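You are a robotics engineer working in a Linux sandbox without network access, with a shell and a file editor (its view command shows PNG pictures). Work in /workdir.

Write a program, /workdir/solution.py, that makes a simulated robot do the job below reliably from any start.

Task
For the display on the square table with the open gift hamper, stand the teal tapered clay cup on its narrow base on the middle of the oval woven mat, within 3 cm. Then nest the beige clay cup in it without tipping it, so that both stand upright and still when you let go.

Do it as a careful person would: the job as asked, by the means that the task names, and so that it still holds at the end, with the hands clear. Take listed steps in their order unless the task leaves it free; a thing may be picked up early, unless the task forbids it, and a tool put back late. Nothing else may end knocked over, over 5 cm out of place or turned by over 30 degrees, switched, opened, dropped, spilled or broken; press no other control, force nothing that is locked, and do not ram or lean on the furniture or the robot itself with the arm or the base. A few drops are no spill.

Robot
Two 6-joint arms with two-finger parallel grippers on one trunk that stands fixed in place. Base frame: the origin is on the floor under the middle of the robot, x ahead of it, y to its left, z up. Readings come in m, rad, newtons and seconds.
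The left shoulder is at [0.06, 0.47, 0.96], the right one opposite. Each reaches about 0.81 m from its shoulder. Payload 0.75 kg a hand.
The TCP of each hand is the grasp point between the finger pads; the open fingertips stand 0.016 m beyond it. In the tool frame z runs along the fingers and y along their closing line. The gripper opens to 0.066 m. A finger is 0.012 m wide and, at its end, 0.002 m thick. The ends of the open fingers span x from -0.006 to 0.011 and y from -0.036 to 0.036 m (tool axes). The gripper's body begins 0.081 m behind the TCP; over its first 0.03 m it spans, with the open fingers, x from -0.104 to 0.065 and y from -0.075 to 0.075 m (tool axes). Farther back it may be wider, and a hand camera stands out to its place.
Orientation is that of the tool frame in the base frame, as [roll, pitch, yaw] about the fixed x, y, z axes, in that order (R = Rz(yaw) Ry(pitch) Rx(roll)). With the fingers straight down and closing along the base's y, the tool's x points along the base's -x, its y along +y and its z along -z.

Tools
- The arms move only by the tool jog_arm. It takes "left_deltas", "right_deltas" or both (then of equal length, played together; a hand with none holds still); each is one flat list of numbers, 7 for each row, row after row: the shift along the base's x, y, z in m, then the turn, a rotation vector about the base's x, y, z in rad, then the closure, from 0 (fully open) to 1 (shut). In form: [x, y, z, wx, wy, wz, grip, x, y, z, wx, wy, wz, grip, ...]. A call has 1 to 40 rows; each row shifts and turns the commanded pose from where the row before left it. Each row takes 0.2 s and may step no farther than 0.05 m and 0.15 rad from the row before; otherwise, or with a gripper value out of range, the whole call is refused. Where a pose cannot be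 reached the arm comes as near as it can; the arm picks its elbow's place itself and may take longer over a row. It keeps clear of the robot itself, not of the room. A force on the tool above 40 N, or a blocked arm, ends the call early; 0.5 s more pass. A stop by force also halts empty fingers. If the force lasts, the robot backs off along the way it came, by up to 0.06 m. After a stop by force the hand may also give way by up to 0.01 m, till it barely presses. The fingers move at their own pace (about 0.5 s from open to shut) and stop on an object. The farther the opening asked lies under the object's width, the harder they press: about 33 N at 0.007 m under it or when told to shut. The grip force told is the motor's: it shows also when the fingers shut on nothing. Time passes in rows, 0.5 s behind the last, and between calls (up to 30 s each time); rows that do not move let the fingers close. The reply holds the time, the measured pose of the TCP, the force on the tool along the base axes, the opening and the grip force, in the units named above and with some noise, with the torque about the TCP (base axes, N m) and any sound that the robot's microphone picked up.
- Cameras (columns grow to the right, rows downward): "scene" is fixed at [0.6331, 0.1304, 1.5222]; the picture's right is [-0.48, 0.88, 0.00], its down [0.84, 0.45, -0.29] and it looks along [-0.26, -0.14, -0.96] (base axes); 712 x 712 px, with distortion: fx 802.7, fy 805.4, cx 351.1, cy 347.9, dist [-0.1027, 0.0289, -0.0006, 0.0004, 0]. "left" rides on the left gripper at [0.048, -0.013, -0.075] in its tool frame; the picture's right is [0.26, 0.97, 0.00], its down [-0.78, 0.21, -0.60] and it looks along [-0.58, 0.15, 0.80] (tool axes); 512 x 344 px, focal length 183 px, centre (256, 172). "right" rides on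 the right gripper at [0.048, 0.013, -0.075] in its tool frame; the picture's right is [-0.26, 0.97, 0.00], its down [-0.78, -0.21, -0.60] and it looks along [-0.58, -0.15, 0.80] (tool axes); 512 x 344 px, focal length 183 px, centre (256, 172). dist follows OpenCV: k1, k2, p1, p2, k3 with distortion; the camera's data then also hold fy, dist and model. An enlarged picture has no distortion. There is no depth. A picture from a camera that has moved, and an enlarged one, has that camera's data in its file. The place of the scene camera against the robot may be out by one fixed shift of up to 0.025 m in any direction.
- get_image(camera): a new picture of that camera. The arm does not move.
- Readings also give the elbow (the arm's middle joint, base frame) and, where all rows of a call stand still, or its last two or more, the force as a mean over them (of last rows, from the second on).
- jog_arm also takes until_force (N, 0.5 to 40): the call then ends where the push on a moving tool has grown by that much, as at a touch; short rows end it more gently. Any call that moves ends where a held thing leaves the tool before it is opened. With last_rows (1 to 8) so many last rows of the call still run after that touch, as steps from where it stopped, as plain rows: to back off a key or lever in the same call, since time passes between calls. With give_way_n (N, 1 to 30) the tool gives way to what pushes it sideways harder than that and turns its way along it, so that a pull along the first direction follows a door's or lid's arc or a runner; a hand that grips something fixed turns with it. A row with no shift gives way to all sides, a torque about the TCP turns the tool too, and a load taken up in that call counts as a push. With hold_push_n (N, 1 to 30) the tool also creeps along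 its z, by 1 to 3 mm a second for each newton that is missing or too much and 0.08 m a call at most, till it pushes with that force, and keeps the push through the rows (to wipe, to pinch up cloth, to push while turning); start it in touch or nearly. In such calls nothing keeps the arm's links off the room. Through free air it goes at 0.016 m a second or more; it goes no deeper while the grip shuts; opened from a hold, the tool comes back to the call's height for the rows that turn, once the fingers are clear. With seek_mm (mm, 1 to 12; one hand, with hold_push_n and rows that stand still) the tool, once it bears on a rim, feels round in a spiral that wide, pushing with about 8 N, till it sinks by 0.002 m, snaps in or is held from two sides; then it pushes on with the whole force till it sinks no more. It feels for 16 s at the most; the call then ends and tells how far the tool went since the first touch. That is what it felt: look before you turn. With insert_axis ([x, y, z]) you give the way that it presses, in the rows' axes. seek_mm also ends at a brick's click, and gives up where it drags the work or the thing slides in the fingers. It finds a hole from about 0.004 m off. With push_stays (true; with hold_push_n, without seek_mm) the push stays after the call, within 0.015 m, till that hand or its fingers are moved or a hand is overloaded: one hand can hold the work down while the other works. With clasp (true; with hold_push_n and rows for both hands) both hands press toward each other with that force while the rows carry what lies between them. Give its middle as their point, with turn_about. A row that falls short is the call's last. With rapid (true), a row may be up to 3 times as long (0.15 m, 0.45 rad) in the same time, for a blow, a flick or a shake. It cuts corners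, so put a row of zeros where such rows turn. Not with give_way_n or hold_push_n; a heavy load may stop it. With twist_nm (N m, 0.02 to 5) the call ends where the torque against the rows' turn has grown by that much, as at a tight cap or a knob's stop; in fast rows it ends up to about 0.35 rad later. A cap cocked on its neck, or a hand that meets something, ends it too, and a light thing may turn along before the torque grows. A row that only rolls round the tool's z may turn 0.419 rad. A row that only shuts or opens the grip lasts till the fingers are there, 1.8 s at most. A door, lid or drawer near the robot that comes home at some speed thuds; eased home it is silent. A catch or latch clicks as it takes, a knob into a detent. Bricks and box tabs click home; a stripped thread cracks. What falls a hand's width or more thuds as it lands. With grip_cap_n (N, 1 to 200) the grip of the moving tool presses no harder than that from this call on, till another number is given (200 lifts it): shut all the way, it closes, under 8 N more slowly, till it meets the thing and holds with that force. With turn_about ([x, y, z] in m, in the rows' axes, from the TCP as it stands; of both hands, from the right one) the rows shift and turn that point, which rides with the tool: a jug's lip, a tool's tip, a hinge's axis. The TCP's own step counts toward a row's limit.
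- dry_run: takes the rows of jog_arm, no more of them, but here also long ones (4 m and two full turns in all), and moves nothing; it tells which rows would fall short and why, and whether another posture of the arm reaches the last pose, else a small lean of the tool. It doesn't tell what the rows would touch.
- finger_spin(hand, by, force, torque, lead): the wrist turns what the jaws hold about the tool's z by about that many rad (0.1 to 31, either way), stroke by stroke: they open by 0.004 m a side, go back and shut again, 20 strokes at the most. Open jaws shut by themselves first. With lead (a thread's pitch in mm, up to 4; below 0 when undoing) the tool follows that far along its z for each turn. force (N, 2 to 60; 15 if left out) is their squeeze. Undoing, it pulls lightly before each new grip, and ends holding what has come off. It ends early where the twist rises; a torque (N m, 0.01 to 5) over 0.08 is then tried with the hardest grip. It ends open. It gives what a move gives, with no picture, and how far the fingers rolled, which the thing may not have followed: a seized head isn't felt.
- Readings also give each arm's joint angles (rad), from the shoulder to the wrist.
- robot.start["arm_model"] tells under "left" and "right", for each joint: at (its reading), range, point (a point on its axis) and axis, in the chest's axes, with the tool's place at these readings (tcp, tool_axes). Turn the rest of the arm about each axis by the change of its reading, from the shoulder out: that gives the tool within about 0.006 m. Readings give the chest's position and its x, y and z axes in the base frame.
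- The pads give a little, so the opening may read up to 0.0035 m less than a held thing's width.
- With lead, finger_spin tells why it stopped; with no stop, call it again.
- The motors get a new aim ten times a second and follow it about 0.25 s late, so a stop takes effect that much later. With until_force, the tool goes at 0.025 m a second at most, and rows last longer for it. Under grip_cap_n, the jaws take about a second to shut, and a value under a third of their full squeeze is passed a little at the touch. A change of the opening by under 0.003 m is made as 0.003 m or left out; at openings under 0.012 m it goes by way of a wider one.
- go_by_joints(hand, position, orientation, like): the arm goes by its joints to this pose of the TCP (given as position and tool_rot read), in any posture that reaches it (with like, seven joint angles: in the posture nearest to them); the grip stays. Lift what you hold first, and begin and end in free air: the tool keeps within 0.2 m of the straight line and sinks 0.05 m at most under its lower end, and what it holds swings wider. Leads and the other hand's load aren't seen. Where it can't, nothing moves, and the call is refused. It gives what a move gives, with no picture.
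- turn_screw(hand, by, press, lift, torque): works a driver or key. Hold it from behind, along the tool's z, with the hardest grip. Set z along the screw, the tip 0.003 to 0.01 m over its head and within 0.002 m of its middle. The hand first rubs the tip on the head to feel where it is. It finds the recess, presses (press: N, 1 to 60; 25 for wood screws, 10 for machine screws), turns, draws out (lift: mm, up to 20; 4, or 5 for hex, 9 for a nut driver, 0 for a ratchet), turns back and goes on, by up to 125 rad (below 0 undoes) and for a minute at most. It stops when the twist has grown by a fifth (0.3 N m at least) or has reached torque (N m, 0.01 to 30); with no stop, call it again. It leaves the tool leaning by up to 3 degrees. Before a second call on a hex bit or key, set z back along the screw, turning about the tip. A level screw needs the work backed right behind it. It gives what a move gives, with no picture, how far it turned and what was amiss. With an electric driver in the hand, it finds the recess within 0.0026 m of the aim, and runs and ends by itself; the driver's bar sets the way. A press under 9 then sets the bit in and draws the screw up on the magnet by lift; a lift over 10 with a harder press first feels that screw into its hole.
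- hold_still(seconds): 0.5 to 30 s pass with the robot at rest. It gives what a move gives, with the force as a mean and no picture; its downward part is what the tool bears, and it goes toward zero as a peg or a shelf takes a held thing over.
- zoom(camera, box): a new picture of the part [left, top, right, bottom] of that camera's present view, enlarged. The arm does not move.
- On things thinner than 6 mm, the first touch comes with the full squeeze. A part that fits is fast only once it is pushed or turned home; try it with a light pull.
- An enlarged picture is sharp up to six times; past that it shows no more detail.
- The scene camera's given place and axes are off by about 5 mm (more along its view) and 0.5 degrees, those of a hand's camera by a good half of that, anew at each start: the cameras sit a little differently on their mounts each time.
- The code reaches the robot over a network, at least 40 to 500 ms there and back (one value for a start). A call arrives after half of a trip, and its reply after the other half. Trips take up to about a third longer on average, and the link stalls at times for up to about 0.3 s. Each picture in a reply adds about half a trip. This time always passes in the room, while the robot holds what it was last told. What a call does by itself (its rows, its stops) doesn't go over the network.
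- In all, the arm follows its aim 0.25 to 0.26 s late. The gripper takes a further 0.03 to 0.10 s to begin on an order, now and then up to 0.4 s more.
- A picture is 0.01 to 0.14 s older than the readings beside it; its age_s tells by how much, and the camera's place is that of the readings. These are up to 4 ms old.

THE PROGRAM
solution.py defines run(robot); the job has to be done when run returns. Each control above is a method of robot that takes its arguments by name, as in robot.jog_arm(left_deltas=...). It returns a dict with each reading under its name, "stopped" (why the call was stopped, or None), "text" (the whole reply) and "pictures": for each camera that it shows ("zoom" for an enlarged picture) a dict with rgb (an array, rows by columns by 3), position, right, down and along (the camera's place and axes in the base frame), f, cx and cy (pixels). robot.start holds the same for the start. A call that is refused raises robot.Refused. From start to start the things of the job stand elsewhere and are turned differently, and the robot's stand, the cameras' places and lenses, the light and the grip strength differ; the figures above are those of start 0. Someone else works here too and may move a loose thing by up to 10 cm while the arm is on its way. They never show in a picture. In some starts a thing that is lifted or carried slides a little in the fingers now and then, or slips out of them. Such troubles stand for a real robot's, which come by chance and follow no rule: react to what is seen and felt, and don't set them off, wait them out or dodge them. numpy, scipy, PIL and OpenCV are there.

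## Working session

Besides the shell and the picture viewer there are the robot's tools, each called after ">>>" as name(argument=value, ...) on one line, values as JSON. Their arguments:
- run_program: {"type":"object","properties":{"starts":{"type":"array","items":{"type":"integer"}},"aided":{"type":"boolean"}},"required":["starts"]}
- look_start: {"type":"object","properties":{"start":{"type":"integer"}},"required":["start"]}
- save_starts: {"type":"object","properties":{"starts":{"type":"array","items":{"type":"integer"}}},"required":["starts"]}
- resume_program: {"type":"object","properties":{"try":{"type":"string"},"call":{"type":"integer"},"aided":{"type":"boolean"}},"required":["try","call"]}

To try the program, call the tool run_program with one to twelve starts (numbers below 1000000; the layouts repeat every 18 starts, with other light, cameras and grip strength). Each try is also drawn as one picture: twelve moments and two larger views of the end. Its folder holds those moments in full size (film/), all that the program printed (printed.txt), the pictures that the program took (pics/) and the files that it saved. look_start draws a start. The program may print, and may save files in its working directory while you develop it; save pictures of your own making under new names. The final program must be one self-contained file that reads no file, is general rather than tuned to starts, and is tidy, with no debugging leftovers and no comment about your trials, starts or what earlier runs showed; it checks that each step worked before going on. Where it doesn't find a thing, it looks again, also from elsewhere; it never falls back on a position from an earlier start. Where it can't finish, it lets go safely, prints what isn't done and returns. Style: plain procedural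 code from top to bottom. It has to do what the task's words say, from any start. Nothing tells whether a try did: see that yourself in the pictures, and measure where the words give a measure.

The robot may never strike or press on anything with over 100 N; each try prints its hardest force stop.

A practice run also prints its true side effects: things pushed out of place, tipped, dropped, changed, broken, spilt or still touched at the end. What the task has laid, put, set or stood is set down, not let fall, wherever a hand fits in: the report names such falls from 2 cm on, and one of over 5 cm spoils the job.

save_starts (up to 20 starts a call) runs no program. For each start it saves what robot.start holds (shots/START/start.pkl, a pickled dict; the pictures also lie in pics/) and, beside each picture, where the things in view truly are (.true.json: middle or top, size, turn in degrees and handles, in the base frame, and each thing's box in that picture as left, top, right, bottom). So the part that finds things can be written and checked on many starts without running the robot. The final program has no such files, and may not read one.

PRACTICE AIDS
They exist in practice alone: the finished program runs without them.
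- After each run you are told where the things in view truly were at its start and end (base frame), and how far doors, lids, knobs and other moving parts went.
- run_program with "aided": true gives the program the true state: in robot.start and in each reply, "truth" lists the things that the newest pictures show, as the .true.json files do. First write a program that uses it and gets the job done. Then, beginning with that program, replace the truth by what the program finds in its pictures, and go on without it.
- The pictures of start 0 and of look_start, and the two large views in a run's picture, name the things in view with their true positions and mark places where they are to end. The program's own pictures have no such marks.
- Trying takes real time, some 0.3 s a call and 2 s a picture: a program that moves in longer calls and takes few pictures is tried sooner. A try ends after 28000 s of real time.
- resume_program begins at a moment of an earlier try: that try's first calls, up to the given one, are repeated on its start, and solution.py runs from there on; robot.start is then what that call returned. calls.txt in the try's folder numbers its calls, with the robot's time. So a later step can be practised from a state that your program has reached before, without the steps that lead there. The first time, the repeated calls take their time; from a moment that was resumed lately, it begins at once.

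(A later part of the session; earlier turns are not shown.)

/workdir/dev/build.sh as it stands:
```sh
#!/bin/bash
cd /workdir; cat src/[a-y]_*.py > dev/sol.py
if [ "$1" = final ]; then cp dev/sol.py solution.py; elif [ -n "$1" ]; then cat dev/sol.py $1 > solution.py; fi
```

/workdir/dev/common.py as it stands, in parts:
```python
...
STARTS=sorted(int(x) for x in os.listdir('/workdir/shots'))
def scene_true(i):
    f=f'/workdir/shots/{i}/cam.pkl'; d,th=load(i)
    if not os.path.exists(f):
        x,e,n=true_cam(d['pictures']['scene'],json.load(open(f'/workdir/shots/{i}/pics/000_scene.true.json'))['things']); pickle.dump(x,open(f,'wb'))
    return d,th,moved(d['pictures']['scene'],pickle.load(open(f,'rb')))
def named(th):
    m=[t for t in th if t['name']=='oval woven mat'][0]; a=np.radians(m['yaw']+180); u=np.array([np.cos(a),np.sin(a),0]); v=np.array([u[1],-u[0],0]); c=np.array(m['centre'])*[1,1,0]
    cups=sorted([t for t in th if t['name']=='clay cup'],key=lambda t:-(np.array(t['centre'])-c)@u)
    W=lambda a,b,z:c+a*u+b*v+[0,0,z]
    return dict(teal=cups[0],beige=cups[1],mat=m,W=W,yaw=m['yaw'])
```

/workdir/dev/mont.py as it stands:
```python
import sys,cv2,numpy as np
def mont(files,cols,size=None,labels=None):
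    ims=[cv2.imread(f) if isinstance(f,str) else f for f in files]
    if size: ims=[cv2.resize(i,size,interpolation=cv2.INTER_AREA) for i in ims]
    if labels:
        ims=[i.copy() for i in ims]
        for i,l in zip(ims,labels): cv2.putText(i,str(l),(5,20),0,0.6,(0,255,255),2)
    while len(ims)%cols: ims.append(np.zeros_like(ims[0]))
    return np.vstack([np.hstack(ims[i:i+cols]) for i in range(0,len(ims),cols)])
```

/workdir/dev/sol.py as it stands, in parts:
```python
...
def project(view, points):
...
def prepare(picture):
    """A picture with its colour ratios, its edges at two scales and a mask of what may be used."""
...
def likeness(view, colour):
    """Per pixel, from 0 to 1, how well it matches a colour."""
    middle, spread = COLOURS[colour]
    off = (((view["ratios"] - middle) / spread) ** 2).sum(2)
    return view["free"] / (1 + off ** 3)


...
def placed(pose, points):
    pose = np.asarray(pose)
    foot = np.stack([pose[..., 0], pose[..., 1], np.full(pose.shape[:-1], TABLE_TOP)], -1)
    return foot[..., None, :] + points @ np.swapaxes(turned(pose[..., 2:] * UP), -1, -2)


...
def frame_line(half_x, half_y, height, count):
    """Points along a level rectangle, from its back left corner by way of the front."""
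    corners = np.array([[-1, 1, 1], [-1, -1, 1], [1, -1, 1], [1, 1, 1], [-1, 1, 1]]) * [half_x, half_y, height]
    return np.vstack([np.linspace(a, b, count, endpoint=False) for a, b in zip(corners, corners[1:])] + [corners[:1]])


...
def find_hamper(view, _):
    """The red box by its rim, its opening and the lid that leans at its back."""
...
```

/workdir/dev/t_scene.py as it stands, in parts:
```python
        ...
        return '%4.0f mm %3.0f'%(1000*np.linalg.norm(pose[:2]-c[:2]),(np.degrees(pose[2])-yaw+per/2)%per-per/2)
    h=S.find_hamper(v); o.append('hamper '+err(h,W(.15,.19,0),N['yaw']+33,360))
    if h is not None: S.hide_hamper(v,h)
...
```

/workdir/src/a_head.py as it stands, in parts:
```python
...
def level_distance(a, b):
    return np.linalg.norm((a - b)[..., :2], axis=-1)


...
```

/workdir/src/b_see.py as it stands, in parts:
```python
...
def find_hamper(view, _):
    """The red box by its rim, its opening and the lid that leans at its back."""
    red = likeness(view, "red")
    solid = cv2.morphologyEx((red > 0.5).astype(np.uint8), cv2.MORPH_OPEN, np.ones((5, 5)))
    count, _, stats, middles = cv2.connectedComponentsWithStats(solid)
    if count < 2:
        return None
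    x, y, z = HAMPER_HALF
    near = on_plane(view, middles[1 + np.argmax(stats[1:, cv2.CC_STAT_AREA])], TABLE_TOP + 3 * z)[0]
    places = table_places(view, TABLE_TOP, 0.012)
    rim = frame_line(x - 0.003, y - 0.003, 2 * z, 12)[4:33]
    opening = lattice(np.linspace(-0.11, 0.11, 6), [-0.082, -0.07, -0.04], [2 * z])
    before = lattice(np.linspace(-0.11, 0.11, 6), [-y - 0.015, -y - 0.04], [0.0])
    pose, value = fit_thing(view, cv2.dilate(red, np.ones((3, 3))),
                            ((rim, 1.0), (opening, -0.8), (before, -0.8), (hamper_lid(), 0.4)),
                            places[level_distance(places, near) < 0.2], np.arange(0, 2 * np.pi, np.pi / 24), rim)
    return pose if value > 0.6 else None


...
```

>>> run_program(starts=[2,4,5,7], aided=true)

```text
start 2: the program ran to its end; ended at 386 s after 219 calls; force stops 1, the hardest at 40 N; side effects: none; picture: runs/012_start2/film.png
truly, at the start (base frame, m): clay cup middle [0.573, 0.22, 0.661], turned -135.0 degrees; oval woven mat middle [0.429, 0.05, 0.623], turned -135.0 degrees; clay cup middle [0.458, -0.145, 0.661], turned -142.0 degrees; agarbatti stick middle [0.38, -0.037, 0.712], turned -135.0 degrees; snack jar middle [0.631, 0.141, 0.717], turned -170.0 degrees; incense holder middle [0.373, -0.044, 0.641], turned -135.0 degrees; snack jar middle [0.617, 0.064, 0.718], turned -162.0 degrees; incense box middle [0.538, -0.19, 0.737], turned -143.0 degrees; snack jar middle [0.696, 0.106, 0.736], turned -178.0 degrees; incense box middle [0.686, 0.039, 0.756], turned -115.0 degrees; snack jar middle [0.601, -0.062, 0.726], turned -146.0 degrees
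truly, at the end (base frame, m): clay cup middle [0.433, 0.052, 0.667], turned -106.0 degrees; oval woven mat middle [0.43, 0.049, 0.623], turned -135.0 degrees; clay cup middle [0.458, -0.145, 0.661], turned -142.0 degrees; agarbatti stick middle [0.38, -0.038, 0.712], turned -135.0 degrees; incense holder middle [0.374, -0.045, 0.641], turned -135.0 degrees
Not done: the beige cup is not nested in the teal one
S teal:l42 d+6 S teal:l0 d+9 S #92!stopped in row 1 (right hand): the force on the to beige:r35 lost S #107 no-beige beige:r35 lost S #127 no-beige beige:r35 lost S #140 no-beige beige:r35 lost S #159 no-beige beige:r35 lost S #177 no-beige beige:r35 lost S #190 no-beige beige:r35 lost S NOPLAN S NOPLAN S NOPLAN S NOPLAN S NOPLAN | 386s 219 calls cpu 85

start 4: the program ran to its end; ended at 157 s after 110 calls; force stops 0; side effects: none; picture: runs/012_start4/film.png
truly, at the start (base frame, m): clay cup middle [0.597, 0.158, 0.661], turned 55.0 degrees; oval woven mat middle [0.465, -0.015, 0.623], turned -135.0 degrees; clay cup middle [0.498, -0.202, 0.661], turned -127.0 degrees; agarbatti stick middle [0.416, -0.103, 0.712], turned -135.0 degrees; incense box middle [0.574, -0.256, 0.737], turned -143.0 degrees; incense holder middle [0.409, -0.11, 0.641], turned -135.0 degrees; snack jar middle [0.637, -0.128, 0.726], turned -146.0 degrees; spice jar middle [0.693, -0.082, 0.725], turned -154.0 degrees; snack jar middle [0.653, -0.002, 0.718], turned -162.0 degrees; snack jar middle [0.667, 0.075, 0.717], turned -170.0 degrees; incense box middle [0.722, -0.027, 0.756], turned -115.0 degrees; hamper insert middle [0.679, -0.038, 0.654], turned -102.0 degrees; hamper box middle [0.706, -0.044, 0.672], turned -102.0 degrees; hamper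 lid middle [0.794, -0.063, 0.763], turned -102.0 degrees; snack jar middle [0.732, 0.041, 0.736], turned -178.0 degrees; display table middle [0.617, -0.082, 0.31], turned -135.0 degrees
truly, at the end (base frame, m): clay cup middle [0.468, -0.026, 0.667], turned 48.0 degrees; oval woven mat middle [0.465, -0.016, 0.623], turned -135.0 degrees; clay cup middle [0.468, -0.026, 0.701], turned -132.0 degrees; agarbatti stick middle [0.416, -0.103, 0.712], turned -135.0 degrees
Done: the cups stand nested on the middle of the mat.
S teal:l28 d+4 S beige:r0 d+3 d+6 #109 no-teal #110 no-teal S | 153s 110 calls cpu 24

start 5: the program ran to its end; ended at 238 s after 151 calls; force stops 0; side effects: none; picture: runs/012_start5/film.png
truly, at the start (base frame, m): clay cup middle [0.59, 0.189, 0.661], turned -27.0 degrees; oval woven mat middle [0.452, -0.002, 0.623], turned -135.0 degrees; clay cup middle [0.497, -0.18, 0.661], turned 27.0 degrees; agarbatti stick middle [0.402, -0.09, 0.712], turned -135.0 degrees; incense box middle [0.561, -0.242, 0.737], turned -143.0 degrees; incense holder middle [0.396, -0.096, 0.641], turned -135.0 degrees; snack jar middle [0.623, -0.115, 0.726], turned -146.0 degrees; snack jar middle [0.654, 0.088, 0.717], turned -170.0 degrees; snack jar middle [0.64, 0.012, 0.718], turned -162.0 degrees; spice jar middle [0.679, -0.068, 0.725], turned -154.0 degrees
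truly, at the end (base frame, m): clay cup middle [0.46, -0.001, 0.667], turned -35.0 degrees; oval woven mat middle [0.452, -0.002, 0.623], turned -135.0 degrees; clay cup middle [0.46, -0.002, 0.702], turned 1.0 degrees; agarbatti stick middle [0.402, -0.09, 0.712], turned -135.0 degrees
Done: the cups stand nested on the middle of the mat.
S teal:l21 d+13 d-2 S teal:l21 d+1 S beige:r14 d+8 #149 no-teal #150 no-teal S | 233s 151 calls cpu 32

start 7: the program ran to its end; ended at 717 s after 570 calls; force stops 2, the hardest at 40 N; side effects: none; picture: runs/012_start7/film.png
truly, at the start (base frame, m): clay cup middle [0.573, 0.219, 0.661], turned -135.0 degrees; oval woven mat middle [0.428, 0.049, 0.623], turned -135.0 degrees; clay cup middle [0.473, -0.135, 0.661], turned 128.0 degrees; agarbatti stick middle [0.379, -0.038, 0.712], turned -135.0 degrees; incense box middle [0.537, -0.191, 0.737], turned -143.0 degrees; snack jar middle [0.6, -0.063, 0.726], turned -146.0 degrees; incense holder middle [0.373, -0.045, 0.641], turned -135.0 degrees; spice jar middle [0.656, -0.017, 0.725], turned -154.0 degrees; snack jar middle [0.616, 0.063, 0.718], turned -162.0 degrees; incense box middle [0.685, 0.038, 0.756], turned -115.0 degrees; snack jar middle [0.631, 0.14, 0.717], turned -170.0 degrees; hamper insert middle [0.643, 0.027, 0.654], turned -102.0 degrees; hamper lid middle [0.758, 0.002, 0.763], turned -102.0 degrees; hamper box middle [0.669, 0.021, 0.672], turned -102.0 degrees; snack jar middle [0.695, 0.106, 0.736], turned -178.0 degrees; display table middle [0.58, -0.017, 0.31], turned -135.0 degrees
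truly, at the end (base frame, m): clay cup middle [0.437, 0.052, 0.667], turned 138.0 degrees; oval woven mat middle [0.428, 0.049, 0.623], turned -135.0 degrees; clay cup middle [0.437, 0.052, 0.712], turned 82.0 degrees; agarbatti stick middle [0.379, -0.039, 0.712], turned -135.0 degrees
Done: the cups stand nested on the middle of the mat.
S teal:l21 lost S teal:l14 d+5 S beige:r-7 d+8 d+7 #125 no-teal #126 no-teal S beige:l14 lost #146 no-teal #147 no-teal S beige:l14 d+1 d+0 d+4 d+2 d+4 #246 no-teal #247 no-teal S beige:r14 #266!stopped in row 1 (right hand): the force on the to d+5 #293 no-teal #294 no-teal S beige:r14 #313!stopped in row 1 (right hand): the force on the to d+3 #335 no-teal #336 no-teal S beige:l14 d+9 d+5 d+9 d+3 d+1 #435 no-teal #436 no-teal S beige:r14 d+7 S teal:l14 d+9 S beige:r-7 d+6 #569 no-teal #570 no-teal S | 714s 570 calls cpu 114
```

```bash
cd /workdir && grep -n -E "^#(8[5-9]|9[0-9]|10[0-9]) " runs/012_start2/log.txt | head -1; awk '/^#84 /,/^#110 /' runs/012_start2/log.txt | cut -c1-230; grep -E "plan|survey" runs/012_start2/log.txt | cut -c1-260 | sed -n '1,8p;24,34p'
```

```text
141:#85 130.8s r 13 rows d=[273.  38. -11.] -> [0.4074, -0.1481, 0.9725] err [-4. -2. -2.] deg [-0.  1.  0.] F [-13.9, -9.5, -2.5] w 0.0439/0N 
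#84 126.4s l 8 rows d=[-161.   50.   -5.] -> [0.1368, 0.1852, 0.9736] err [ 0.  1. -7.] deg [1. 0. 0.] F [1.5, 0.7, -8.5] w 0.0439/0N 
  ** S
    survey {'hamper': [0.615, 0.024, 1.381], 'carton': [0.524, -0.196, 0.647], 'holder': [0.356, -0.049, 0.0], 'mat': [0.409, 0.049, 0.786]} {'beige': [0.444, -0.153, 0.701], 'teal': [0.416, 0.047, 0.707]} {'hamper': (1.3806236065
    plan beige ('cost 10.50', 'right', (-1.0), array([28., 78.]), 'turn -36', [[0.444, -0.153, 0.881], [0.39, -0.059, 0.881], [0.416, 0.047, 0.881]])
#85 130.8s r 13 rows d=[273.  38. -11.] -> [0.4074, -0.1481, 0.9725] err [-4. -2. -2.] deg [-0.  1.  0.] F [-13.9, -9.5, -2.5] w 0.0439/0N 
#86 get_image right [0.433, 0.052, 0.667] t0 y-106 [0.458, -0.145, 0.661] t0 y-142
    look turn [ 2.  -0.7 -3.8] (76) place [-23.  -9.   3.] (140) => skew [ 1.8 -0.7 -3.5] shift [-23.  -9.   3.]
    plan beige ('cost 11.18', 'right', (-1.0), array([35., 78.]), 'turn -36', [[0.444, -0.153, 0.881], [0.39, -0.059, 0.881], [0.416, 0.047, 0.881]])
#87 133.8s r 5 rows d=[26. 11. 11.] -> [0.4351, -0.1354, 0.9818] err [ 1.  1. -1.] deg [ 0. -0.  0.] F [-14.6, -9.8, -3.0] w 0.0439/0N 
#88 get_image right [0.433, 0.052, 0.667] t0 y-106 [0.458, -0.145, 0.661] t0 y-142
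    look turn [-0.3  1.2 -0.4] (118) place [-37.   4.   0.] (95) => skew [ 1.5  0.5 -4. ] shift [-59.  -5.   4.]
    plan beige ('cost 11.43', 'right', (-1.0), array([35., 78.]), 'turn -36', [[0.444, -0.153, 0.881], [0.39, -0.059, 0.881], [0.416, 0.047, 0.881]])
#89 137.3s r 7 rows d=[  35.   -5. -201.] -> [0.4717, -0.1386, 0.7948] err [ 1.  2. 14.] deg [ 1. -2.  1.] F [-0.8, -0.1, 11.4] w 0.0439/0N 
#90 138.1s r 1 rows d=[ -1.  -2. -14.] -> [0.4754, -0.1378, 0.7932] err [ 5.  3. 13.] deg [ 1. -2.  1.] F [-17.4, -8.1, 22.1] w 0.0439/0N 
#91 139.0s r 1 rows d=[ -5.  -3. -13.] -> [0.4767, -0.1383, 0.7925] err [ 6.  2. 12.] deg [ 1. -2.  1.] F [-19.7, -10.9, 30.9] w 0.0439/0N 
#92 140.1s r 1 rows d=[ -6.  -2. -12.] -> [0.4775, -0.1378, 0.7945] err [ 7.  3. 14.] deg [ 1. -3.  1.] F [-0.5, 0.8, 4.8] w 0.0439/0N stopped in row 1 (right hand): the force on the tool passed its limit at 40 N (the readings are
  ** #92!stopped in row 1 (right hand): the force on the to
  ** beige:r35 lost
#93 141.5s r 4 rows d=[ 0.  0. 50.] -> [0.4725, -0.1405, 0.8245] err [ -5.  -3. -20.] deg [-1.  2. -1.] F [-3.2, -0.3, -9.4] w 0.0439/0N 
#94 142.7s r 2 rows d=[ 5.  3. 20.] -> [0.4775, -0.1385, 0.845] err [ 0. -1.  0.] deg [-0.  0.  0.] F [-0.8, -0.3, -8.2] w 0.0439/0N 
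#95 143.7s r 2 rows d=[0. 0. 0.] -> [0.4779, -0.1385, 0.8458] err [0. 0. 1.] deg [-0. -0. -0.] F [2.3, 0.5, -7.9] w 0.0439/0N 
#96 148.2s r 19 rows d=[-341.  -45.  135.] -> [0.1418, -0.1828, 0.9913] err [ 5.  1. 10.] deg [-1. -2.  1.] F [0.7, 0.0, -9.9] w 0.0439/0N 
#97 get_image scene [0.433, 0.052, 0.667] t0 y-106 [0.458, -0.145, 0.661] t0 y-142
#98 152.0s l 8 rows d=[165. -51.   3.] -> [0.2982, 0.1338, 0.974] err [-3.  1. -6.] deg [ 0.  0. -0.] F [-8.4, 9.7, -5.6] w 0.0439/0N 
#99 get_image left [0.433, 0.052, 0.667] t0 y-106 [0.458, -0.145, 0.661] t0 y-142
    look turn [ 0.1 -0.6 -0.3] (90) place [-1.  2. -1.] (80) => skew [ 0.4 -0.6 -0.2] shift [-18.  -5.   6.]
    spot beige rim [ 0.4414 -0.1463  0.7074] moved [ 6.2 -7.3 -8.6] tilt [0.6 1.7] val 0.76 seen 0.74 sharp 1.37 tint 0.80
    spot teal rim [0.4355 0.037  0.67  ] moved [ 21.4 -13.  -46. ] tilt [-3.5 -4.2] val 0.70 seen 0.88 sharp 1.12 tint 0.87
#100 156.0s l 8 rows d=[-162.   50.    7.] -> [0.1383, 0.1849, 0.9805] err [ 2.  1. -0.] deg [1. 0. 0.] F [0.3, 1.3, -8.5] w 0.0439/0N 
  ** S
    survey {'hamper': [0.615, 0.024, 1.374], 'carton': [0.526, -0.195, 0.64], 'holder': [0.356, -0.049, 0.0], 'mat': [0.411, 0.05, 0.781]} {'beige': [0.445, -0.152, 0.701], 'teal': [0.417, 0.049, 0.707]} {'hamper': (1.373976123414
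    plan beige ('cost 12.09', 'right', (-1.0), array([35., 78.]), 'turn -36', [[0.445, -0.152, 0.881], [0.391, -0.057, 0.881], [0.417, 0.049, 0.881]])
#101 161.1s r 17 rows d=[329.  42. -11.] -> [0.4689, -0.1394, 0.991] err [-2.  0.  6.] deg [1. 1. 1.] F [-15.4, -8.3, -3.2] w 0.0439/0N 
#102 get_image right [0.433, 0.052, 0.667] t0 y-106 [0.458, -0.145, 0.661] t0 y-142
    look turn [ 0.2  0.  -0.1] (129) place [ 2.  2. -2.] (86) => skew [ 1.7  0.6 -4.1] shift [-57.  -3.   2.]
    plan beige ('cost 11.94', 'right', (-1.0), array([35., 78.]), 'turn -36', [[0.445, -0.152, 0.881], [0.391, -0.057, 0.881], [0.417, 0.049, 0.881]])
#103 164.5s r 7 rows d=[  -0.   -3. -209.] -> [0.4776, -0.1404, 0.7951] err [ 9.  2. 13.] deg [ 1. -2.  1.] F [-4.7, -2.2, 13.2] w 0.0439/0N 
#104 165.3s r 1 rows d=[ -9.  -2. -13.] -> [0.4773, -0.1404, 0.7929] err [ 9.  2. 11.] deg [ 1. -2.  1.] F [6.8, 0.6, 17.8] w 0.0439/0N 
#105 166.2s r 1 rows d=[ -9.  -2. -11.] -> [0.4755, -0.1396, 0.7915] err [7. 3. 9.] deg [ 0. -2.  0.] F [11.0, 4.5, 24.8] w 0.0439/0N 
#106 167.1s r 1 rows d=[-7. -3. -9.] -> [0.474, -0.1393, 0.7912] err [5. 3. 9.] deg [ 0. -2.  1.] F [6.2, 1.9, 29.6] w 0.0439/0N 
#107 get_image right [0.433, 0.052, 0.667] t0 y-106 [0.458, -0.145, 0.661] t0 y-142
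    look turn [-0.5 -0.   0.6] (113) place [ -6. -13.   4.] (77) => skew [ 1.2  0.5 -3.6] shift [-63. -15.   6.]
  ** #107 no-beige
  ** beige:r35 lost
#108 169.3s r 4 rows d=[ 0.  0. 50.] -> [0.4546, -0.1462, 0.7974] err [-19.  -7. -44.] deg [-2.  6. -2.] F [12.8, 6.9, 0.1] w 0.0439/0N 
#109 170.7s r 4 rows d=[19.  7. 44.] -> [0.4599, -0.1438, 0.8228] err [-14.  -5. -18.] deg [-2.  4. -1.] F [0.4, 0.2, -8.0] w 0.0439/0N 
#110 171.8s r 2 rows d=[14.  5. 18.] -> [0.4734, -0.1385, 0.8388] err [-1.  1. -2.] deg [0. 0. 0.] F [-2.6, 0.1, -8.0] w 0.0439/0N 
    survey {'hamper': [0.615, 0.024, 1.367], 'carton': [0.524, -0.196, 0.647], 'holder': [0.353, -0.049, 0.0], 'mat': [0.403, 0.049, 0.805]} {'beige': [0.442, -0.153, 0.701], 'teal': [0.547, 0.224, 0.701]} {'hamper': (1.3672297720888515)}
    plan teal ('cost 27.00', 'left', (1.0), array([  42., -108.]), 'turn 24', [[0.547, 0.224, 0.729], [0.444, 0.162, 0.735], [0.403, 0.049, 0.735]])
    plan teal ('cost 27.10', 'left', (1.0), array([  42., -108.]), 'turn 24', [[0.547, 0.224, 0.729], [0.444, 0.162, 0.735], [0.403, 0.049, 0.735]])
    survey {'hamper': [0.615, 0.024, 1.367], 'carton': [0.524, -0.196, 0.647], 'holder': [0.353, -0.049, 0.0], 'mat': [0.411, 0.048, 0.796]} {'beige': [0.446, -0.153, 0.701], 'teal': [0.412, 0.032, 0.707]} {'hamper': (1.3668097965967199)}
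    plan teal ('cost 0.71', 'left', (1.0), array([   0., -150.]), 'turn 0', [[0.412, 0.032, 0.735], [0.411, 0.04, 0.735], [0.411, 0.048, 0.735]])
    plan teal ('cost 0.78', 'left', (1.0), array([   0., -150.]), 'turn 0', [[0.412, 0.032, 0.735], [0.411, 0.04, 0.735], [0.411, 0.048, 0.735]])
    survey {'hamper': [0.615, 0.024, 1.381], 'carton': [0.524, -0.196, 0.647], 'holder': [0.356, -0.049, 0.0], 'mat': [0.409, 0.049, 0.786]} {'beige': [0.444, -0.153, 0.701], 'teal': [0.416, 0.047, 0.707]} {'hamper': (1.3806236065867745)}
    plan beige ('cost 10.50', 'right', (-1.0), array([28., 78.]), 'turn -36', [[0.444, -0.153, 0.881], [0.39, -0.059, 0.881], [0.416, 0.047, 0.881]])
    plan beige ('cost 10.03', 'right', (-1.0), array([28., 78.]), 'turn -42', [[0.445, -0.152, 0.881], [0.389, -0.057, 0.881], [0.413, 0.049, 0.881]])
    plan beige ('cost 11.27', 'right', (-1.0), array([35., 78.]), 'turn -36', [[0.445, -0.152, 0.881], [0.389, -0.057, 0.881], [0.413, 0.049, 0.881]])
    plan beige ('cost 11.26', 'right', (-1.0), array([35., 78.]), 'turn -36', [[0.445, -0.152, 0.881], [0.389, -0.057, 0.881], [0.413, 0.049, 0.881]])
    survey {'hamper': [0.615, 0.024, 1.366], 'carton': [0.53, -0.195, 0.548], 'holder': [0.356, -0.049, 0.0], 'mat': [0.411, 0.05, 0.779]} {'beige': [0.445, -0.152, 0.701], 'teal': [0.415, 0.049, 0.707]} {'hamper': (1.3656382751327723)}
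    plan beige ('cost 12.39', 'right', (-1.0), array([35., 78.]), 'turn -36', [[0.445, -0.152, 0.881], [0.391, -0.057, 0.881], [0.415, 0.049, 0.881]])
    plan beige ('cost 11.04', 'right', (-1.0), array([28., 78.]), 'turn -36', [[0.445, -0.152, 0.881], [0.391, -0.057, 0.881], [0.415, 0.049, 0.881]])
    plan beige ('cost 11.75', 'right', (-1.0), array([35., 78.]), 'turn -36', [[0.445, -0.152, 0.881], [0.391, -0.057, 0.881], [0.415, 0.049, 0.881]])
    plan beige ('cost 11.78', 'right', (-1.0), array([35., 78.]), 'turn -36', [[0.445, -0.152, 0.881], [0.391, -0.057, 0.881], [0.415, 0.049, 0.881]])
    survey {'hamper': [0.615, 0.024, 1.382], 'carton': [0.531, -0.194, 0.54], 'holder': [0.356, -0.049, 0.0], 'mat': [0.41, 0.051, 0.798]} {'beige': [0.444, -0.151, 0.701], 'teal': [0.414, 0.051, 0.707]} {'hamper': (1.3816606705937617)}
    plan beige ('cost 10.99', 'right', (-1.0), array([35., 78.]), 'turn -36', [[0.444, -0.151, 0.881], [0.389, -0.056, 0.881], [0.414, 0.051, 0.881]])
    plan beige ('cost 10.32', 'right', (-1.0), array([35., 78.]), 'turn -36', [[0.444, -0.151, 0.881], [0.389, -0.056, 0.881], [0.414, 0.051, 0.881]])
```

View /workdir/runs/012_start2/film.png

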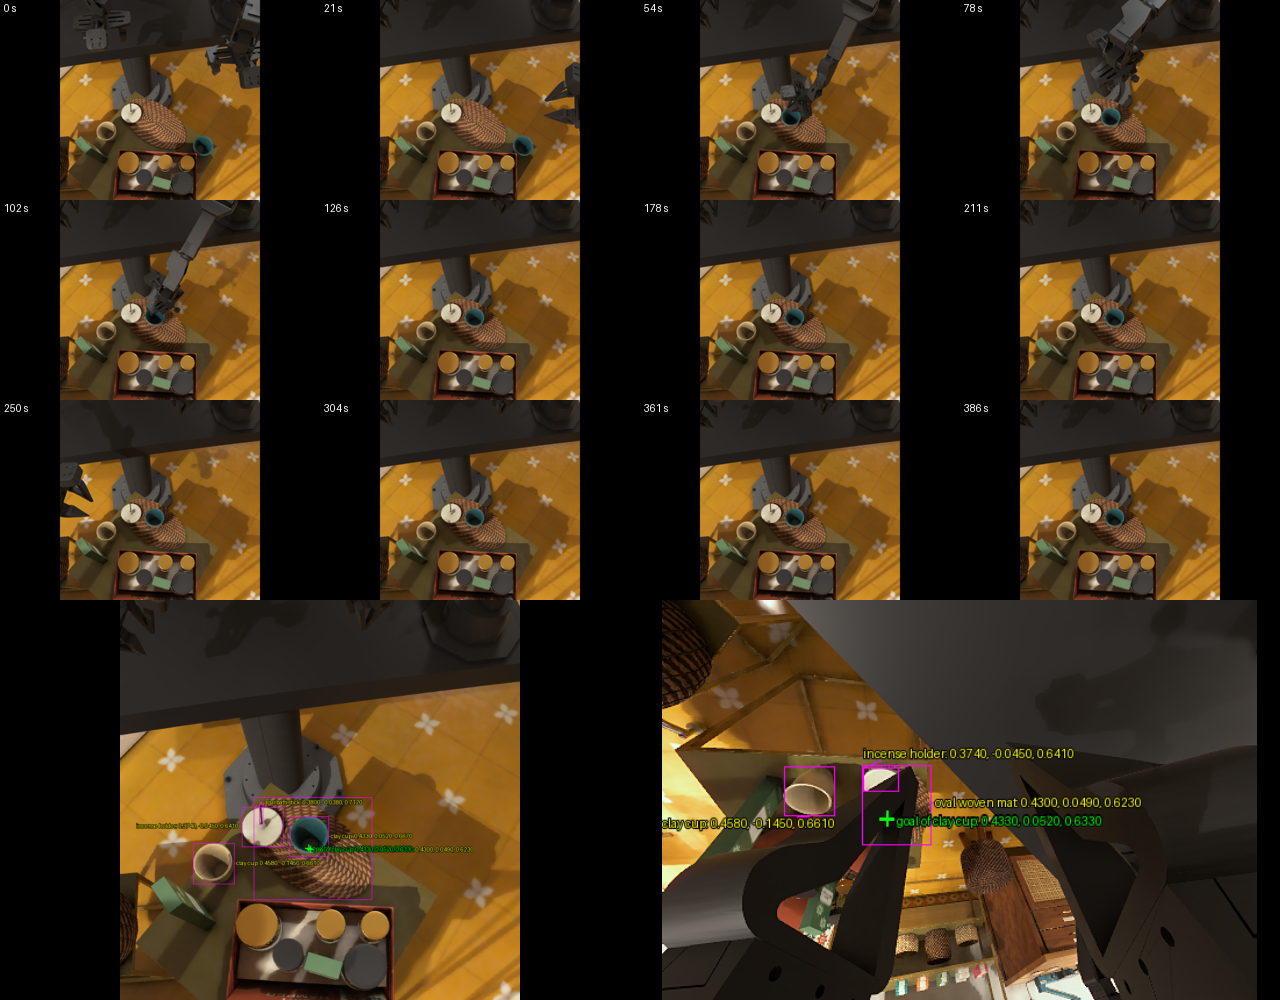

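```bash
cd /workdir/dev && sed -i 's/h=S.find_hamper(v)/h=S.find_hamper(v,None)/' t_scene.py && cat > t_ham.py <<'EOF'
from common import *
import sol as S, time
from multiprocessing import Pool
ft=S.fit_thing; VAL=[]
def ft2(*a):
    r=ft(*a); VAL.append(r[1]); return r
S.fit_thing=ft2
def one(i):
    d,th,p=scene_true(i); N=named(th); W=N['W']; v=S.prepare(p); h=S.find_hamper(v,None); c=W(.15,.19,0)
    u=S.project(v,S.placed(np.r_[c[:2],np.radians(N['yaw']+33)],S.frame_line(.145,.1,.105,10))); inside=((u>0)&(u<712)).all(1).mean()
    return '%d yaw %.0f at %s in %.2f: '%(i,N['yaw']+33,c[:2].round(2),inside)+('none' if h is None else '%.0f mm %.0f deg'%(1000*np.linalg.norm(h[:2]-c[:2]),(np.degrees(h[2])-N['yaw']-33+180)%360-180))+' v%.2f'%VAL[-1]
if __name__=='__main__':
    with Pool(2) as P: R=P.map(one,STARTS)
    for k in range(0,len(R),2): print('   |   '.join(R[k:k+2]))
EOF
OMP_NUM_THREADS=1 python t_ham.py
```

```text
0 yaw -102 at [ 0.68 -0.02] in 0.88: 2 mm 0 deg v1.49   |   1 yaw -102 at [0.72 0.02] in 0.83: 1 mm 0 deg v1.46
2 yaw -102 at [0.67 0.02] in 0.63: 1 mm -0 deg v0.93   |   3 yaw 213 at [ 0.47 -0.7 ] in 1.00: 5 mm 0 deg v0.86
4 yaw -102 at [ 0.71 -0.04] in 1.00: 0 mm 0 deg v1.48   |   5 yaw -102 at [ 0.69 -0.03] in 0.83: 2 mm 0 deg v1.46
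6 yaw -57 at [0.51 0.64] in 0.88: 5 mm -0 deg v1.29   |   7 yaw -102 at [0.67 0.02] in 1.00: 3 mm 0 deg v1.21
8 yaw -102 at [ 0.69 -0.03] in 1.00: 1 mm -0 deg v1.63   |   9 yaw -102 at [ 0.71 -0.01] in 1.00: 4 mm 0 deg v1.50
10 yaw -102 at [ 0.71 -0.01] in 0.83: 1 mm -0 deg v1.23   |   11 yaw -102 at [ 0.71 -0.01] in 0.85: 4 mm -0 deg v1.29
12 yaw -102 at [ 0.67 -0.01] in 0.85: 1 mm -0 deg v1.36   |   13 yaw -102 at [0.68 0.03] in 1.00: 2 mm -1 deg v1.43
14 yaw -102 at [ 0.67 -0.  ] in 1.00: 1 mm 0 deg v1.62   |   15 yaw -102 at [ 0.67 -0.01] in 1.00: 66 mm -90 deg v0.96
16 yaw -102 at [ 0.72 -0.  ] in 0.80: 2 mm -0 deg v1.33   |   17 yaw -102 at [ 0.74 -0.  ] in 1.00: 2 mm 0 deg v1.53
18 yaw -102 at [ 0.68 -0.02] in 1.00: 0 mm -0 deg v1.47   |   19 yaw -102 at [0.72 0.02] in 0.88: 2 mm 0 deg v1.40
20 yaw -102 at [0.67 0.02] in 1.00: 3 mm -0 deg v1.25   |   21 yaw 213 at [ 0.47 -0.7 ] in 1.00: 1 mm -0 deg v1.39
22 yaw -102 at [ 0.71 -0.04] in 1.00: 1 mm 0 deg v1.41   |   23 yaw -102 at [ 0.69 -0.03] in 0.61: 1 mm 0 deg v1.08
24 yaw -57 at [0.51 0.64] in 1.00: 4 mm -0 deg v1.18   |   25 yaw -102 at [0.67 0.02] in 1.00: 4 mm -1 deg v1.20
26 yaw -102 at [ 0.69 -0.03] in 1.00: 1 mm -0 deg v1.41   |   27 yaw -102 at [ 0.71 -0.01] in 0.95: 0 mm 0 deg v1.46
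28 yaw -102 at [ 0.71 -0.01] in 0.85: 2 mm -0 deg v1.26   |   29 yaw -102 at [ 0.71 -0.01] in 1.00: 0 mm -0 deg v1.42
30 yaw -102 at [ 0.67 -0.01] in 1.00: 2 mm 0 deg v1.41   |   31 yaw -102 at [0.68 0.03] in 1.00: 2 mm -0 deg v1.30
32 yaw -102 at [ 0.67 -0.  ] in 0.80: 2 mm 0 deg v1.38   |   33 yaw -102 at [ 0.67 -0.01] in 0.95: 1 mm -0 deg v1.12
34 yaw -102 at [ 0.72 -0.  ] in 0.76: 2 mm -0 deg v1.34   |   35 yaw -102 at [ 0.74 -0.  ] in 1.00: 3 mm -0 deg v1.52
36 yaw -102 at [ 0.68 -0.02] in 1.00: 3 mm -0 deg v1.46   |   37 yaw -102 at [0.72 0.02] in 0.93: 1 mm -0 deg v1.47
38 yaw -102 at [0.67 0.02] in 1.00: 3 mm 0 deg v1.48   |   39 yaw 213 at [ 0.47 -0.7 ] in 0.66: 5 mm 0 deg v1.04
40 yaw -102 at [ 0.71 -0.04] in 0.95: 1 mm -0 deg v1.45   |   41 yaw -102 at [ 0.69 -0.03] in 1.00: 2 mm 0 deg v1.60
42 yaw -57 at [0.51 0.64] in 1.00: 4 mm 0 deg v1.56   |   43 yaw -102 at [0.67 0.02] in 0.76: 4 mm -0 deg v1.22
44 yaw -102 at [ 0.69 -0.03] in 1.00: 1 mm -0 deg v1.40   |   45 yaw -102 at [ 0.71 -0.01] in 0.76: 1 mm 0 deg v1.32
46 yaw -102 at [ 0.71 -0.01] in 0.93: 1 mm -0 deg v1.54   |   47 yaw -102 at [ 0.71 -0.01] in 1.00: 1 mm -0 deg v1.44
48 yaw -102 at [ 0.67 -0.01] in 0.56: 2 mm -0 deg v0.97   |   49 yaw -102 at [0.68 0.03] in 0.76: 2 mm -0 deg v1.27
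50 yaw -102 at [ 0.67 -0.  ] in 1.00: 0 mm -0 deg v1.50   |   51 yaw -102 at [ 0.67 -0.01] in 0.63: 2 mm -0 deg v1.23
52 yaw -102 at [ 0.72 -0.  ] in 0.68: 3 mm -0 deg v1.30   |   53 yaw -102 at [ 0.74 -0.  ] in 1.00: 3 mm -0 deg v1.34
57 yaw 213 at [ 0.47 -0.7 ] in 1.00: 5 mm 0 deg v1.28   |   60 yaw -57 at [0.51 0.64] in 1.00: 4 mm 1 deg v0.95
75 yaw 213 at [ 0.47 -0.7 ] in 1.00: 4 mm -0 deg v1.18   |   78 yaw -57 at [0.51 0.64] in 1.00: 9 mm -3 deg v0.95
```

View /workdir/runs/012_start2/pics/000_scene.png

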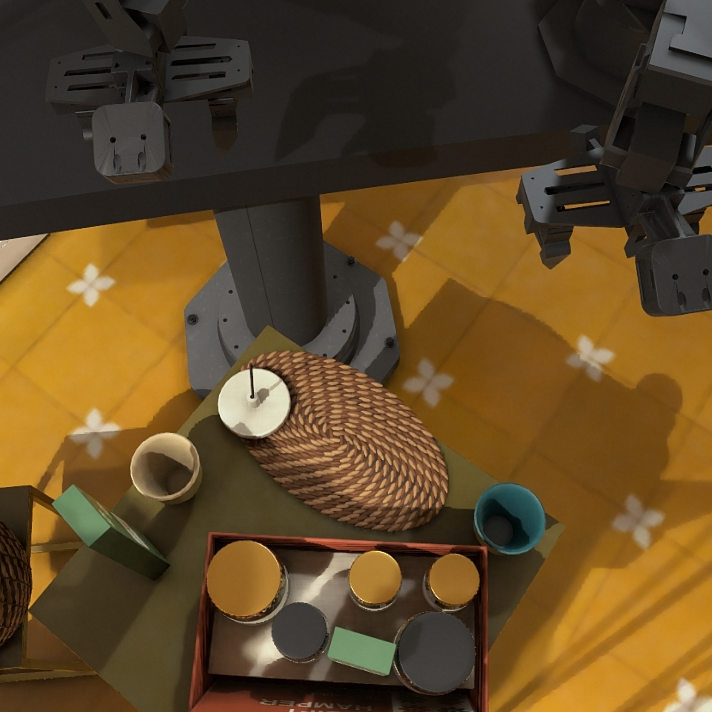

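```bash
cd /workdir/dev && cat > t_ham2.py <<'EOF'
from common import *
import sol as S
ims=[]
for i in (15,3,78,60):
    d,th,p=scene_true(i); v=S.prepare(p); h=S.find_hamper(v,None)
    im=p['rgb'][...,::-1].copy(); red=(255*S.likeness(v,'red')).astype(np.uint8)
    u=S.project(v,S.placed(h,S.frame_line(.145,.1,.105,10)))
    for q in u: cv2.circle(im,tuple(q.round().astype(int)),2,(255,255,0),-1)
    c=u.mean(0).clip(170,542).astype(int); sl=np.s_[c[1]-170:c[1]+170,c[0]-170:c[0]+170]
    ims.append(np.vstack([im[sl],cv2.cvtColor(red[sl],cv2.COLOR_GRAY2BGR)]))
cv2.imwrite('../view/z.png',np.hstack(ims))
EOF
python t_ham2.py
```

```text
(no output)
```

View /workdir/view/z.png

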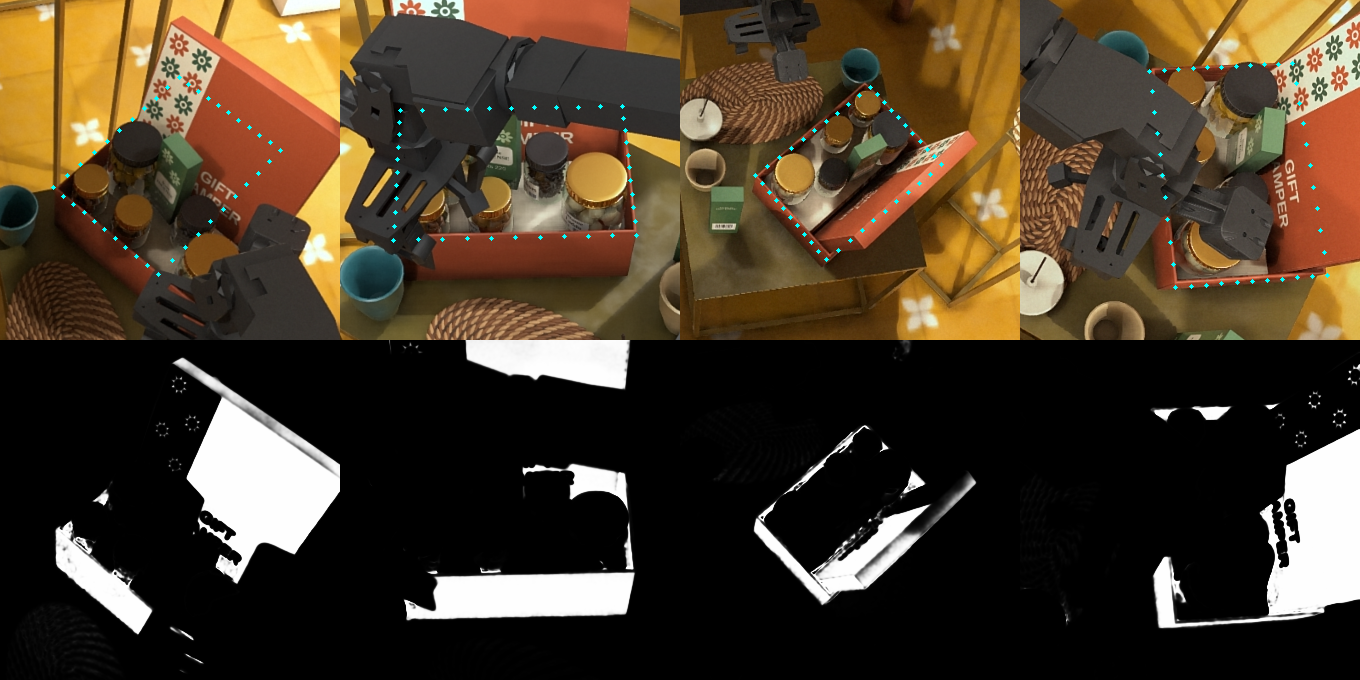

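```bash
cd /workdir && python - <<'EOF'
p='src/b_see.py'; s=open(p).read()
s=s.replace('''    """The red box by its rim, its opening and the lid that leans at its back."""''','''    """The red box by its rim, its opening and the lid that leans at its back, away from the robot."""''')
s=s.replace('''                            places[level_distance(places, near) < 0.2], np.arange(0, 2 * np.pi, np.pi / 24), rim)''','''                            places[level_distance(places, near) < 0.2],
                            np.arctan2(-near[0], near[1]) + np.linspace(-1, 1, 21), rim)''')
open(p,'w').write(s)
EOF
bash dev/build.sh; (cd dev; OMP_NUM_THREADS=1 python t_ham.py | tr '|' '\n' | awk '$(NF-4)>5 || $(NF-2)>2 || $(NF-2)<-2'); grep -E "plan|SETDOWN|lost|spot" -B0 runs/012_start7/log.txt | wc -l; awk '/^#8 /,/^#22 /' runs/012_start7/log.txt | cut -c1-200;  grep -E "plan " runs/012_start7/log.txt | cut -c1-90
```

```text
   60 yaw -57 at [0.51 0.64] in 1.00: 6 mm -0 deg v0.93
   78 yaw -57 at [0.51 0.64] in 1.00: 9 mm -3 deg v0.95
321
#8 20.1s l 4 rows d=[ 2. -2.  1.] -> [0.5461, 0.219, 0.9618] err [ 1. -2.  2.] deg [-0. -0. -1.] F [-2.7, 1.1, 2.9] w 0.0439/0N 
#9 get_image left [0.573, 0.219, 0.661] t0 y-135 [0.473, -0.135, 0.661] t0 y128
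    look turn [-0.  -0.1  0.3] (201) place [-2. -0.  1.] (209) => skew [-3.5 -1.   1.2] shift [-1. -2.  7.]
    plan teal ('cost 1.07', 'left', (1.0), array([ 21., -96.]), 'turn -12', [[0.579, 0.215, 0.729], [0.477, 0.158, 0.735], [0.434, 0.048, 0.735]])
#10 23.5s l 7 rows d=[   0.    2. -185.] -> [0.5487, 0.2204, 0.78] err [ 2. -0.  3.] deg [-0. -0.  0.] F [3.6, -0.8, 4.7] w 0.0439/0N 
#11 get_image left [0.573, 0.219, 0.661] t0 y-135 [0.473, -0.135, 0.661] t0 y128
    look turn [ 0.6 -0.3  1.6] (149) place [ 4.  1. -5.] (164) => skew [-2.9 -1.4  2.5] shift [ 3. -1.  2.]
    spot teal rim [0.5772 0.217  0.7066] moved [-2.3  2.1  5.6] tilt [0.8 0.2] val 0.86 seen 1.00 sharp 0.98 tint 0.48
#12 25.5s l 2 rows d=[ -9.   1. -27.] -> [0.5392, 0.2209, 0.7527] err [-1. -1.  0.] deg [-0. -0.  0.] F [5.3, -2.8, 4.3] w 0.0439/0N 
#13 get_image left [0.544, 0.21, 0.661] t0 y-135 [0.473, -0.135, 0.661] t0 y128
    look turn [0.3 0.1 0. ] (213) => skew [-2.8 -1.3  2.5] shift [ 3. -1.  2.]
    spot teal rim [0.5485 0.2082 0.7056] moved [-28.7  -8.8  -1. ] tilt [0.9 0.1] val 0.69 seen 0.87 sharp 0.96 tint 0.48
  ** teal:l21 lost
#14 27.6s l 4 rows d=[ 0.  0. 50.] -> [0.532, 0.2229, 0.7796] err [ -7.   2. -23.] deg [ 1.  2. -0.] F [13.8, -5.9, -7.3] w 0.0439/0N 
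#15 28.7s l 2 rows d=[ 7. -2. 23.] -> [0.5365, 0.2231, 0.7993] err [-3.  2. -3.] deg [0. 1. 0.] F [-3.6, 0.6, -7.9] w 0.0439/0N 
#16 29.8s l 2 rows d=[0. 0. 0.] -> [0.5368, 0.2228, 0.8006] err [ 0. -0.  1.] deg [ 0. -0.  0.] F [-2.6, 1.8, -8.8] w 0.0439/0N 
#17 34.6s l 21 rows d=[-400.  -39.  180.] -> [0.1465, 0.1828, 0.9956] err [10. -1. 15.] deg [ 2. -3. -0.] F [1.3, 0.0, -8.0] w 0.0439/0N 
#18 get_image scene [0.544, 0.21, 0.661] t0 y-135 [0.473, -0.135, 0.661] t0 y128
#19 zoom scene [0.544, 0.21, 0.661] t0 y-135 [0.473, -0.135, 0.661] t0 y128
    spot beige rim [ 0.4765 -0.1328  0.7245] moved [0.6 5.5 8.5] tilt [1.7 0.2] val 0.96 seen 1.00 sharp 1.34 tint 0.88
#20 zoom scene [0.544, 0.21, 0.661] t0 y-135 [0.473, -0.135, 0.661] t0 y128
    spot teal rim [0.5486 0.2066 0.7195] moved [-2.3 -0.1  3.5] tilt [0.4 0.2] val 0.96 seen 1.00 sharp 1.42 tint 0.91
  ** S
    survey {'hamper': [0.675, 0.015, 4.493], 'carton': [0.541, -0.201, 0.63], 'holder': [0.375, -0.051, 0.0], 'mat': [0.434, 0.047, 0.749]} {'beige': [0.476, -0.143, 0.701], 'teal': [0.55, 0.206, 0.70
    plan teal ('cost 0.42', 'left', (1.0), array([  14., -114.]), 'turn -12', [[0.55, 0.206, 0.729], [0.492, 0.127, 0.735], [0.434, 0.047, 0.735]])
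#21 43.5s l 18 rows d=[369.  38. -41.] -> [0.5148, 0.2195, 0.9611] err [-1. -2.  6.] deg [-1.  2.  0.] F [-22.3, 9.0, -6.2] w 0.0439/0N 
#22 get_image left [0.544, 0.21, 0.661] t0 y-135 [0.473, -0.135, 0.661] t0 y128
    plan teal ('cost 0.96', 'left', (1.0), array([  14., -102.]), 'turn -24', [[0.579, 0.2
    plan teal ('cost 1.06', 'left', (1.0), array([ 21., -96.]), 'turn -12', [[0.579, 0.215
    plan teal ('cost 1.07', 'left', (1.0), array([ 21., -96.]), 'turn -12', [[0.579, 0.215
    plan teal ('cost 0.42', 'left', (1.0), array([  14., -114.]), 'turn -12', [[0.55, 0.20
    plan teal ('cost 0.44', 'left', (1.0), array([  14., -114.]), 'turn -12', [[0.55, 0.20
    plan beige ('cost 4.78', 'right', (1.0), array([ -7., -78.]), 'turn 6', [[0.476, -0.14
    plan beige ('cost 5.52', 'right', (1.0), array([ -7., -78.]), 'turn 6', [[0.476, -0.14
    plan beige ('cost 0.34', 'left', (1.0), array([  14., -114.]), 'turn 0', [[0.439, 0.05
    plan beige ('cost 0.35', 'left', (1.0), array([  14., -114.]), 'turn 0', [[0.439, 0.05
    plan beige ('cost 0.34', 'left', (1.0), array([ 14., -78.]), 'turn 0', [[0.432, 0.054,
    plan beige ('cost 0.36', 'left', (1.0), array([ 14., -84.]), 'turn 0', [[0.432, 0.054,
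    plan beige ('cost 0.35', 'left', (1.0), array([ 14., -84.]), 'turn 0', [[0.432, 0.054,
    plan beige ('cost 3.49', 'right', (-1.0), array([21., 72.]), 'turn -6', [[0.451, 0.063
    plan beige ('cost 2.07', 'right', (-1.0), array([ 14., 108.]), 'turn 0', [[0.451, 0.06
    plan beige ('cost 2.22', 'right', (-1.0), array([ 14., 108.]), 'turn 0', [[0.451, 0.06
    plan beige ('cost 3.19', 'right', (-1.0), array([ 14., 102.]), 'turn 6', [[0.454, 0.06
    plan beige ('cost 2.65', 'right', (-1.0), array([ 14., 108.]), 'turn 0', [[0.454, 0.06
    plan beige ('cost 2.70', 'right', (-1.0), array([ 14., 108.]), 'turn 0', [[0.454, 0.06
    plan beige ('cost 0.34', 'left', (1.0), array([ 14., -84.]), 'turn 0', [[0.443, 0.049,
    plan beige ('cost 0.35', 'left', (1.0), array([ 14., -84.]), 'turn 0', [[0.443, 0.049,
    plan beige ('cost 2.61', 'right', (-1.0), array([ 14., 102.]), 'turn 6', [[0.463, 0.05
    plan beige ('cost 2.46', 'right', (-1.0), array([ 14., 102.]), 'turn 6', [[0.463, 0.05
    plan teal ('cost 0.55', 'left', (-1.0), array([14.,  0.]), 'turn 0', [[0.446, 0.032, 0
    plan teal ('cost 0.58', 'left', (-1.0), array([14., -6.]), 'turn 0', [[0.446, 0.032, 0
    plan teal ('cost 0.58', 'left', (-1.0), array([14., -6.]), 'turn 0', [[0.446, 0.032, 0
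    plan beige ('cost 4.86', 'right', (1.0), array([ -7., -84.]), 'turn 12', [[0.474, -0.1
    plan beige ('cost 6.24', 'right', (1.0), array([ 35., -30.]), 'turn 102', [[0.474, -0.
    plan beige ('cost 4.58', 'right', (1.0), array([ -7., -78.]), 'turn 0', [[0.474, -0.13
    plan beige ('cost 6.15', 'right', (1.0), array([ 35., -30.]), 'turn 102', [[0.474, -0.
```

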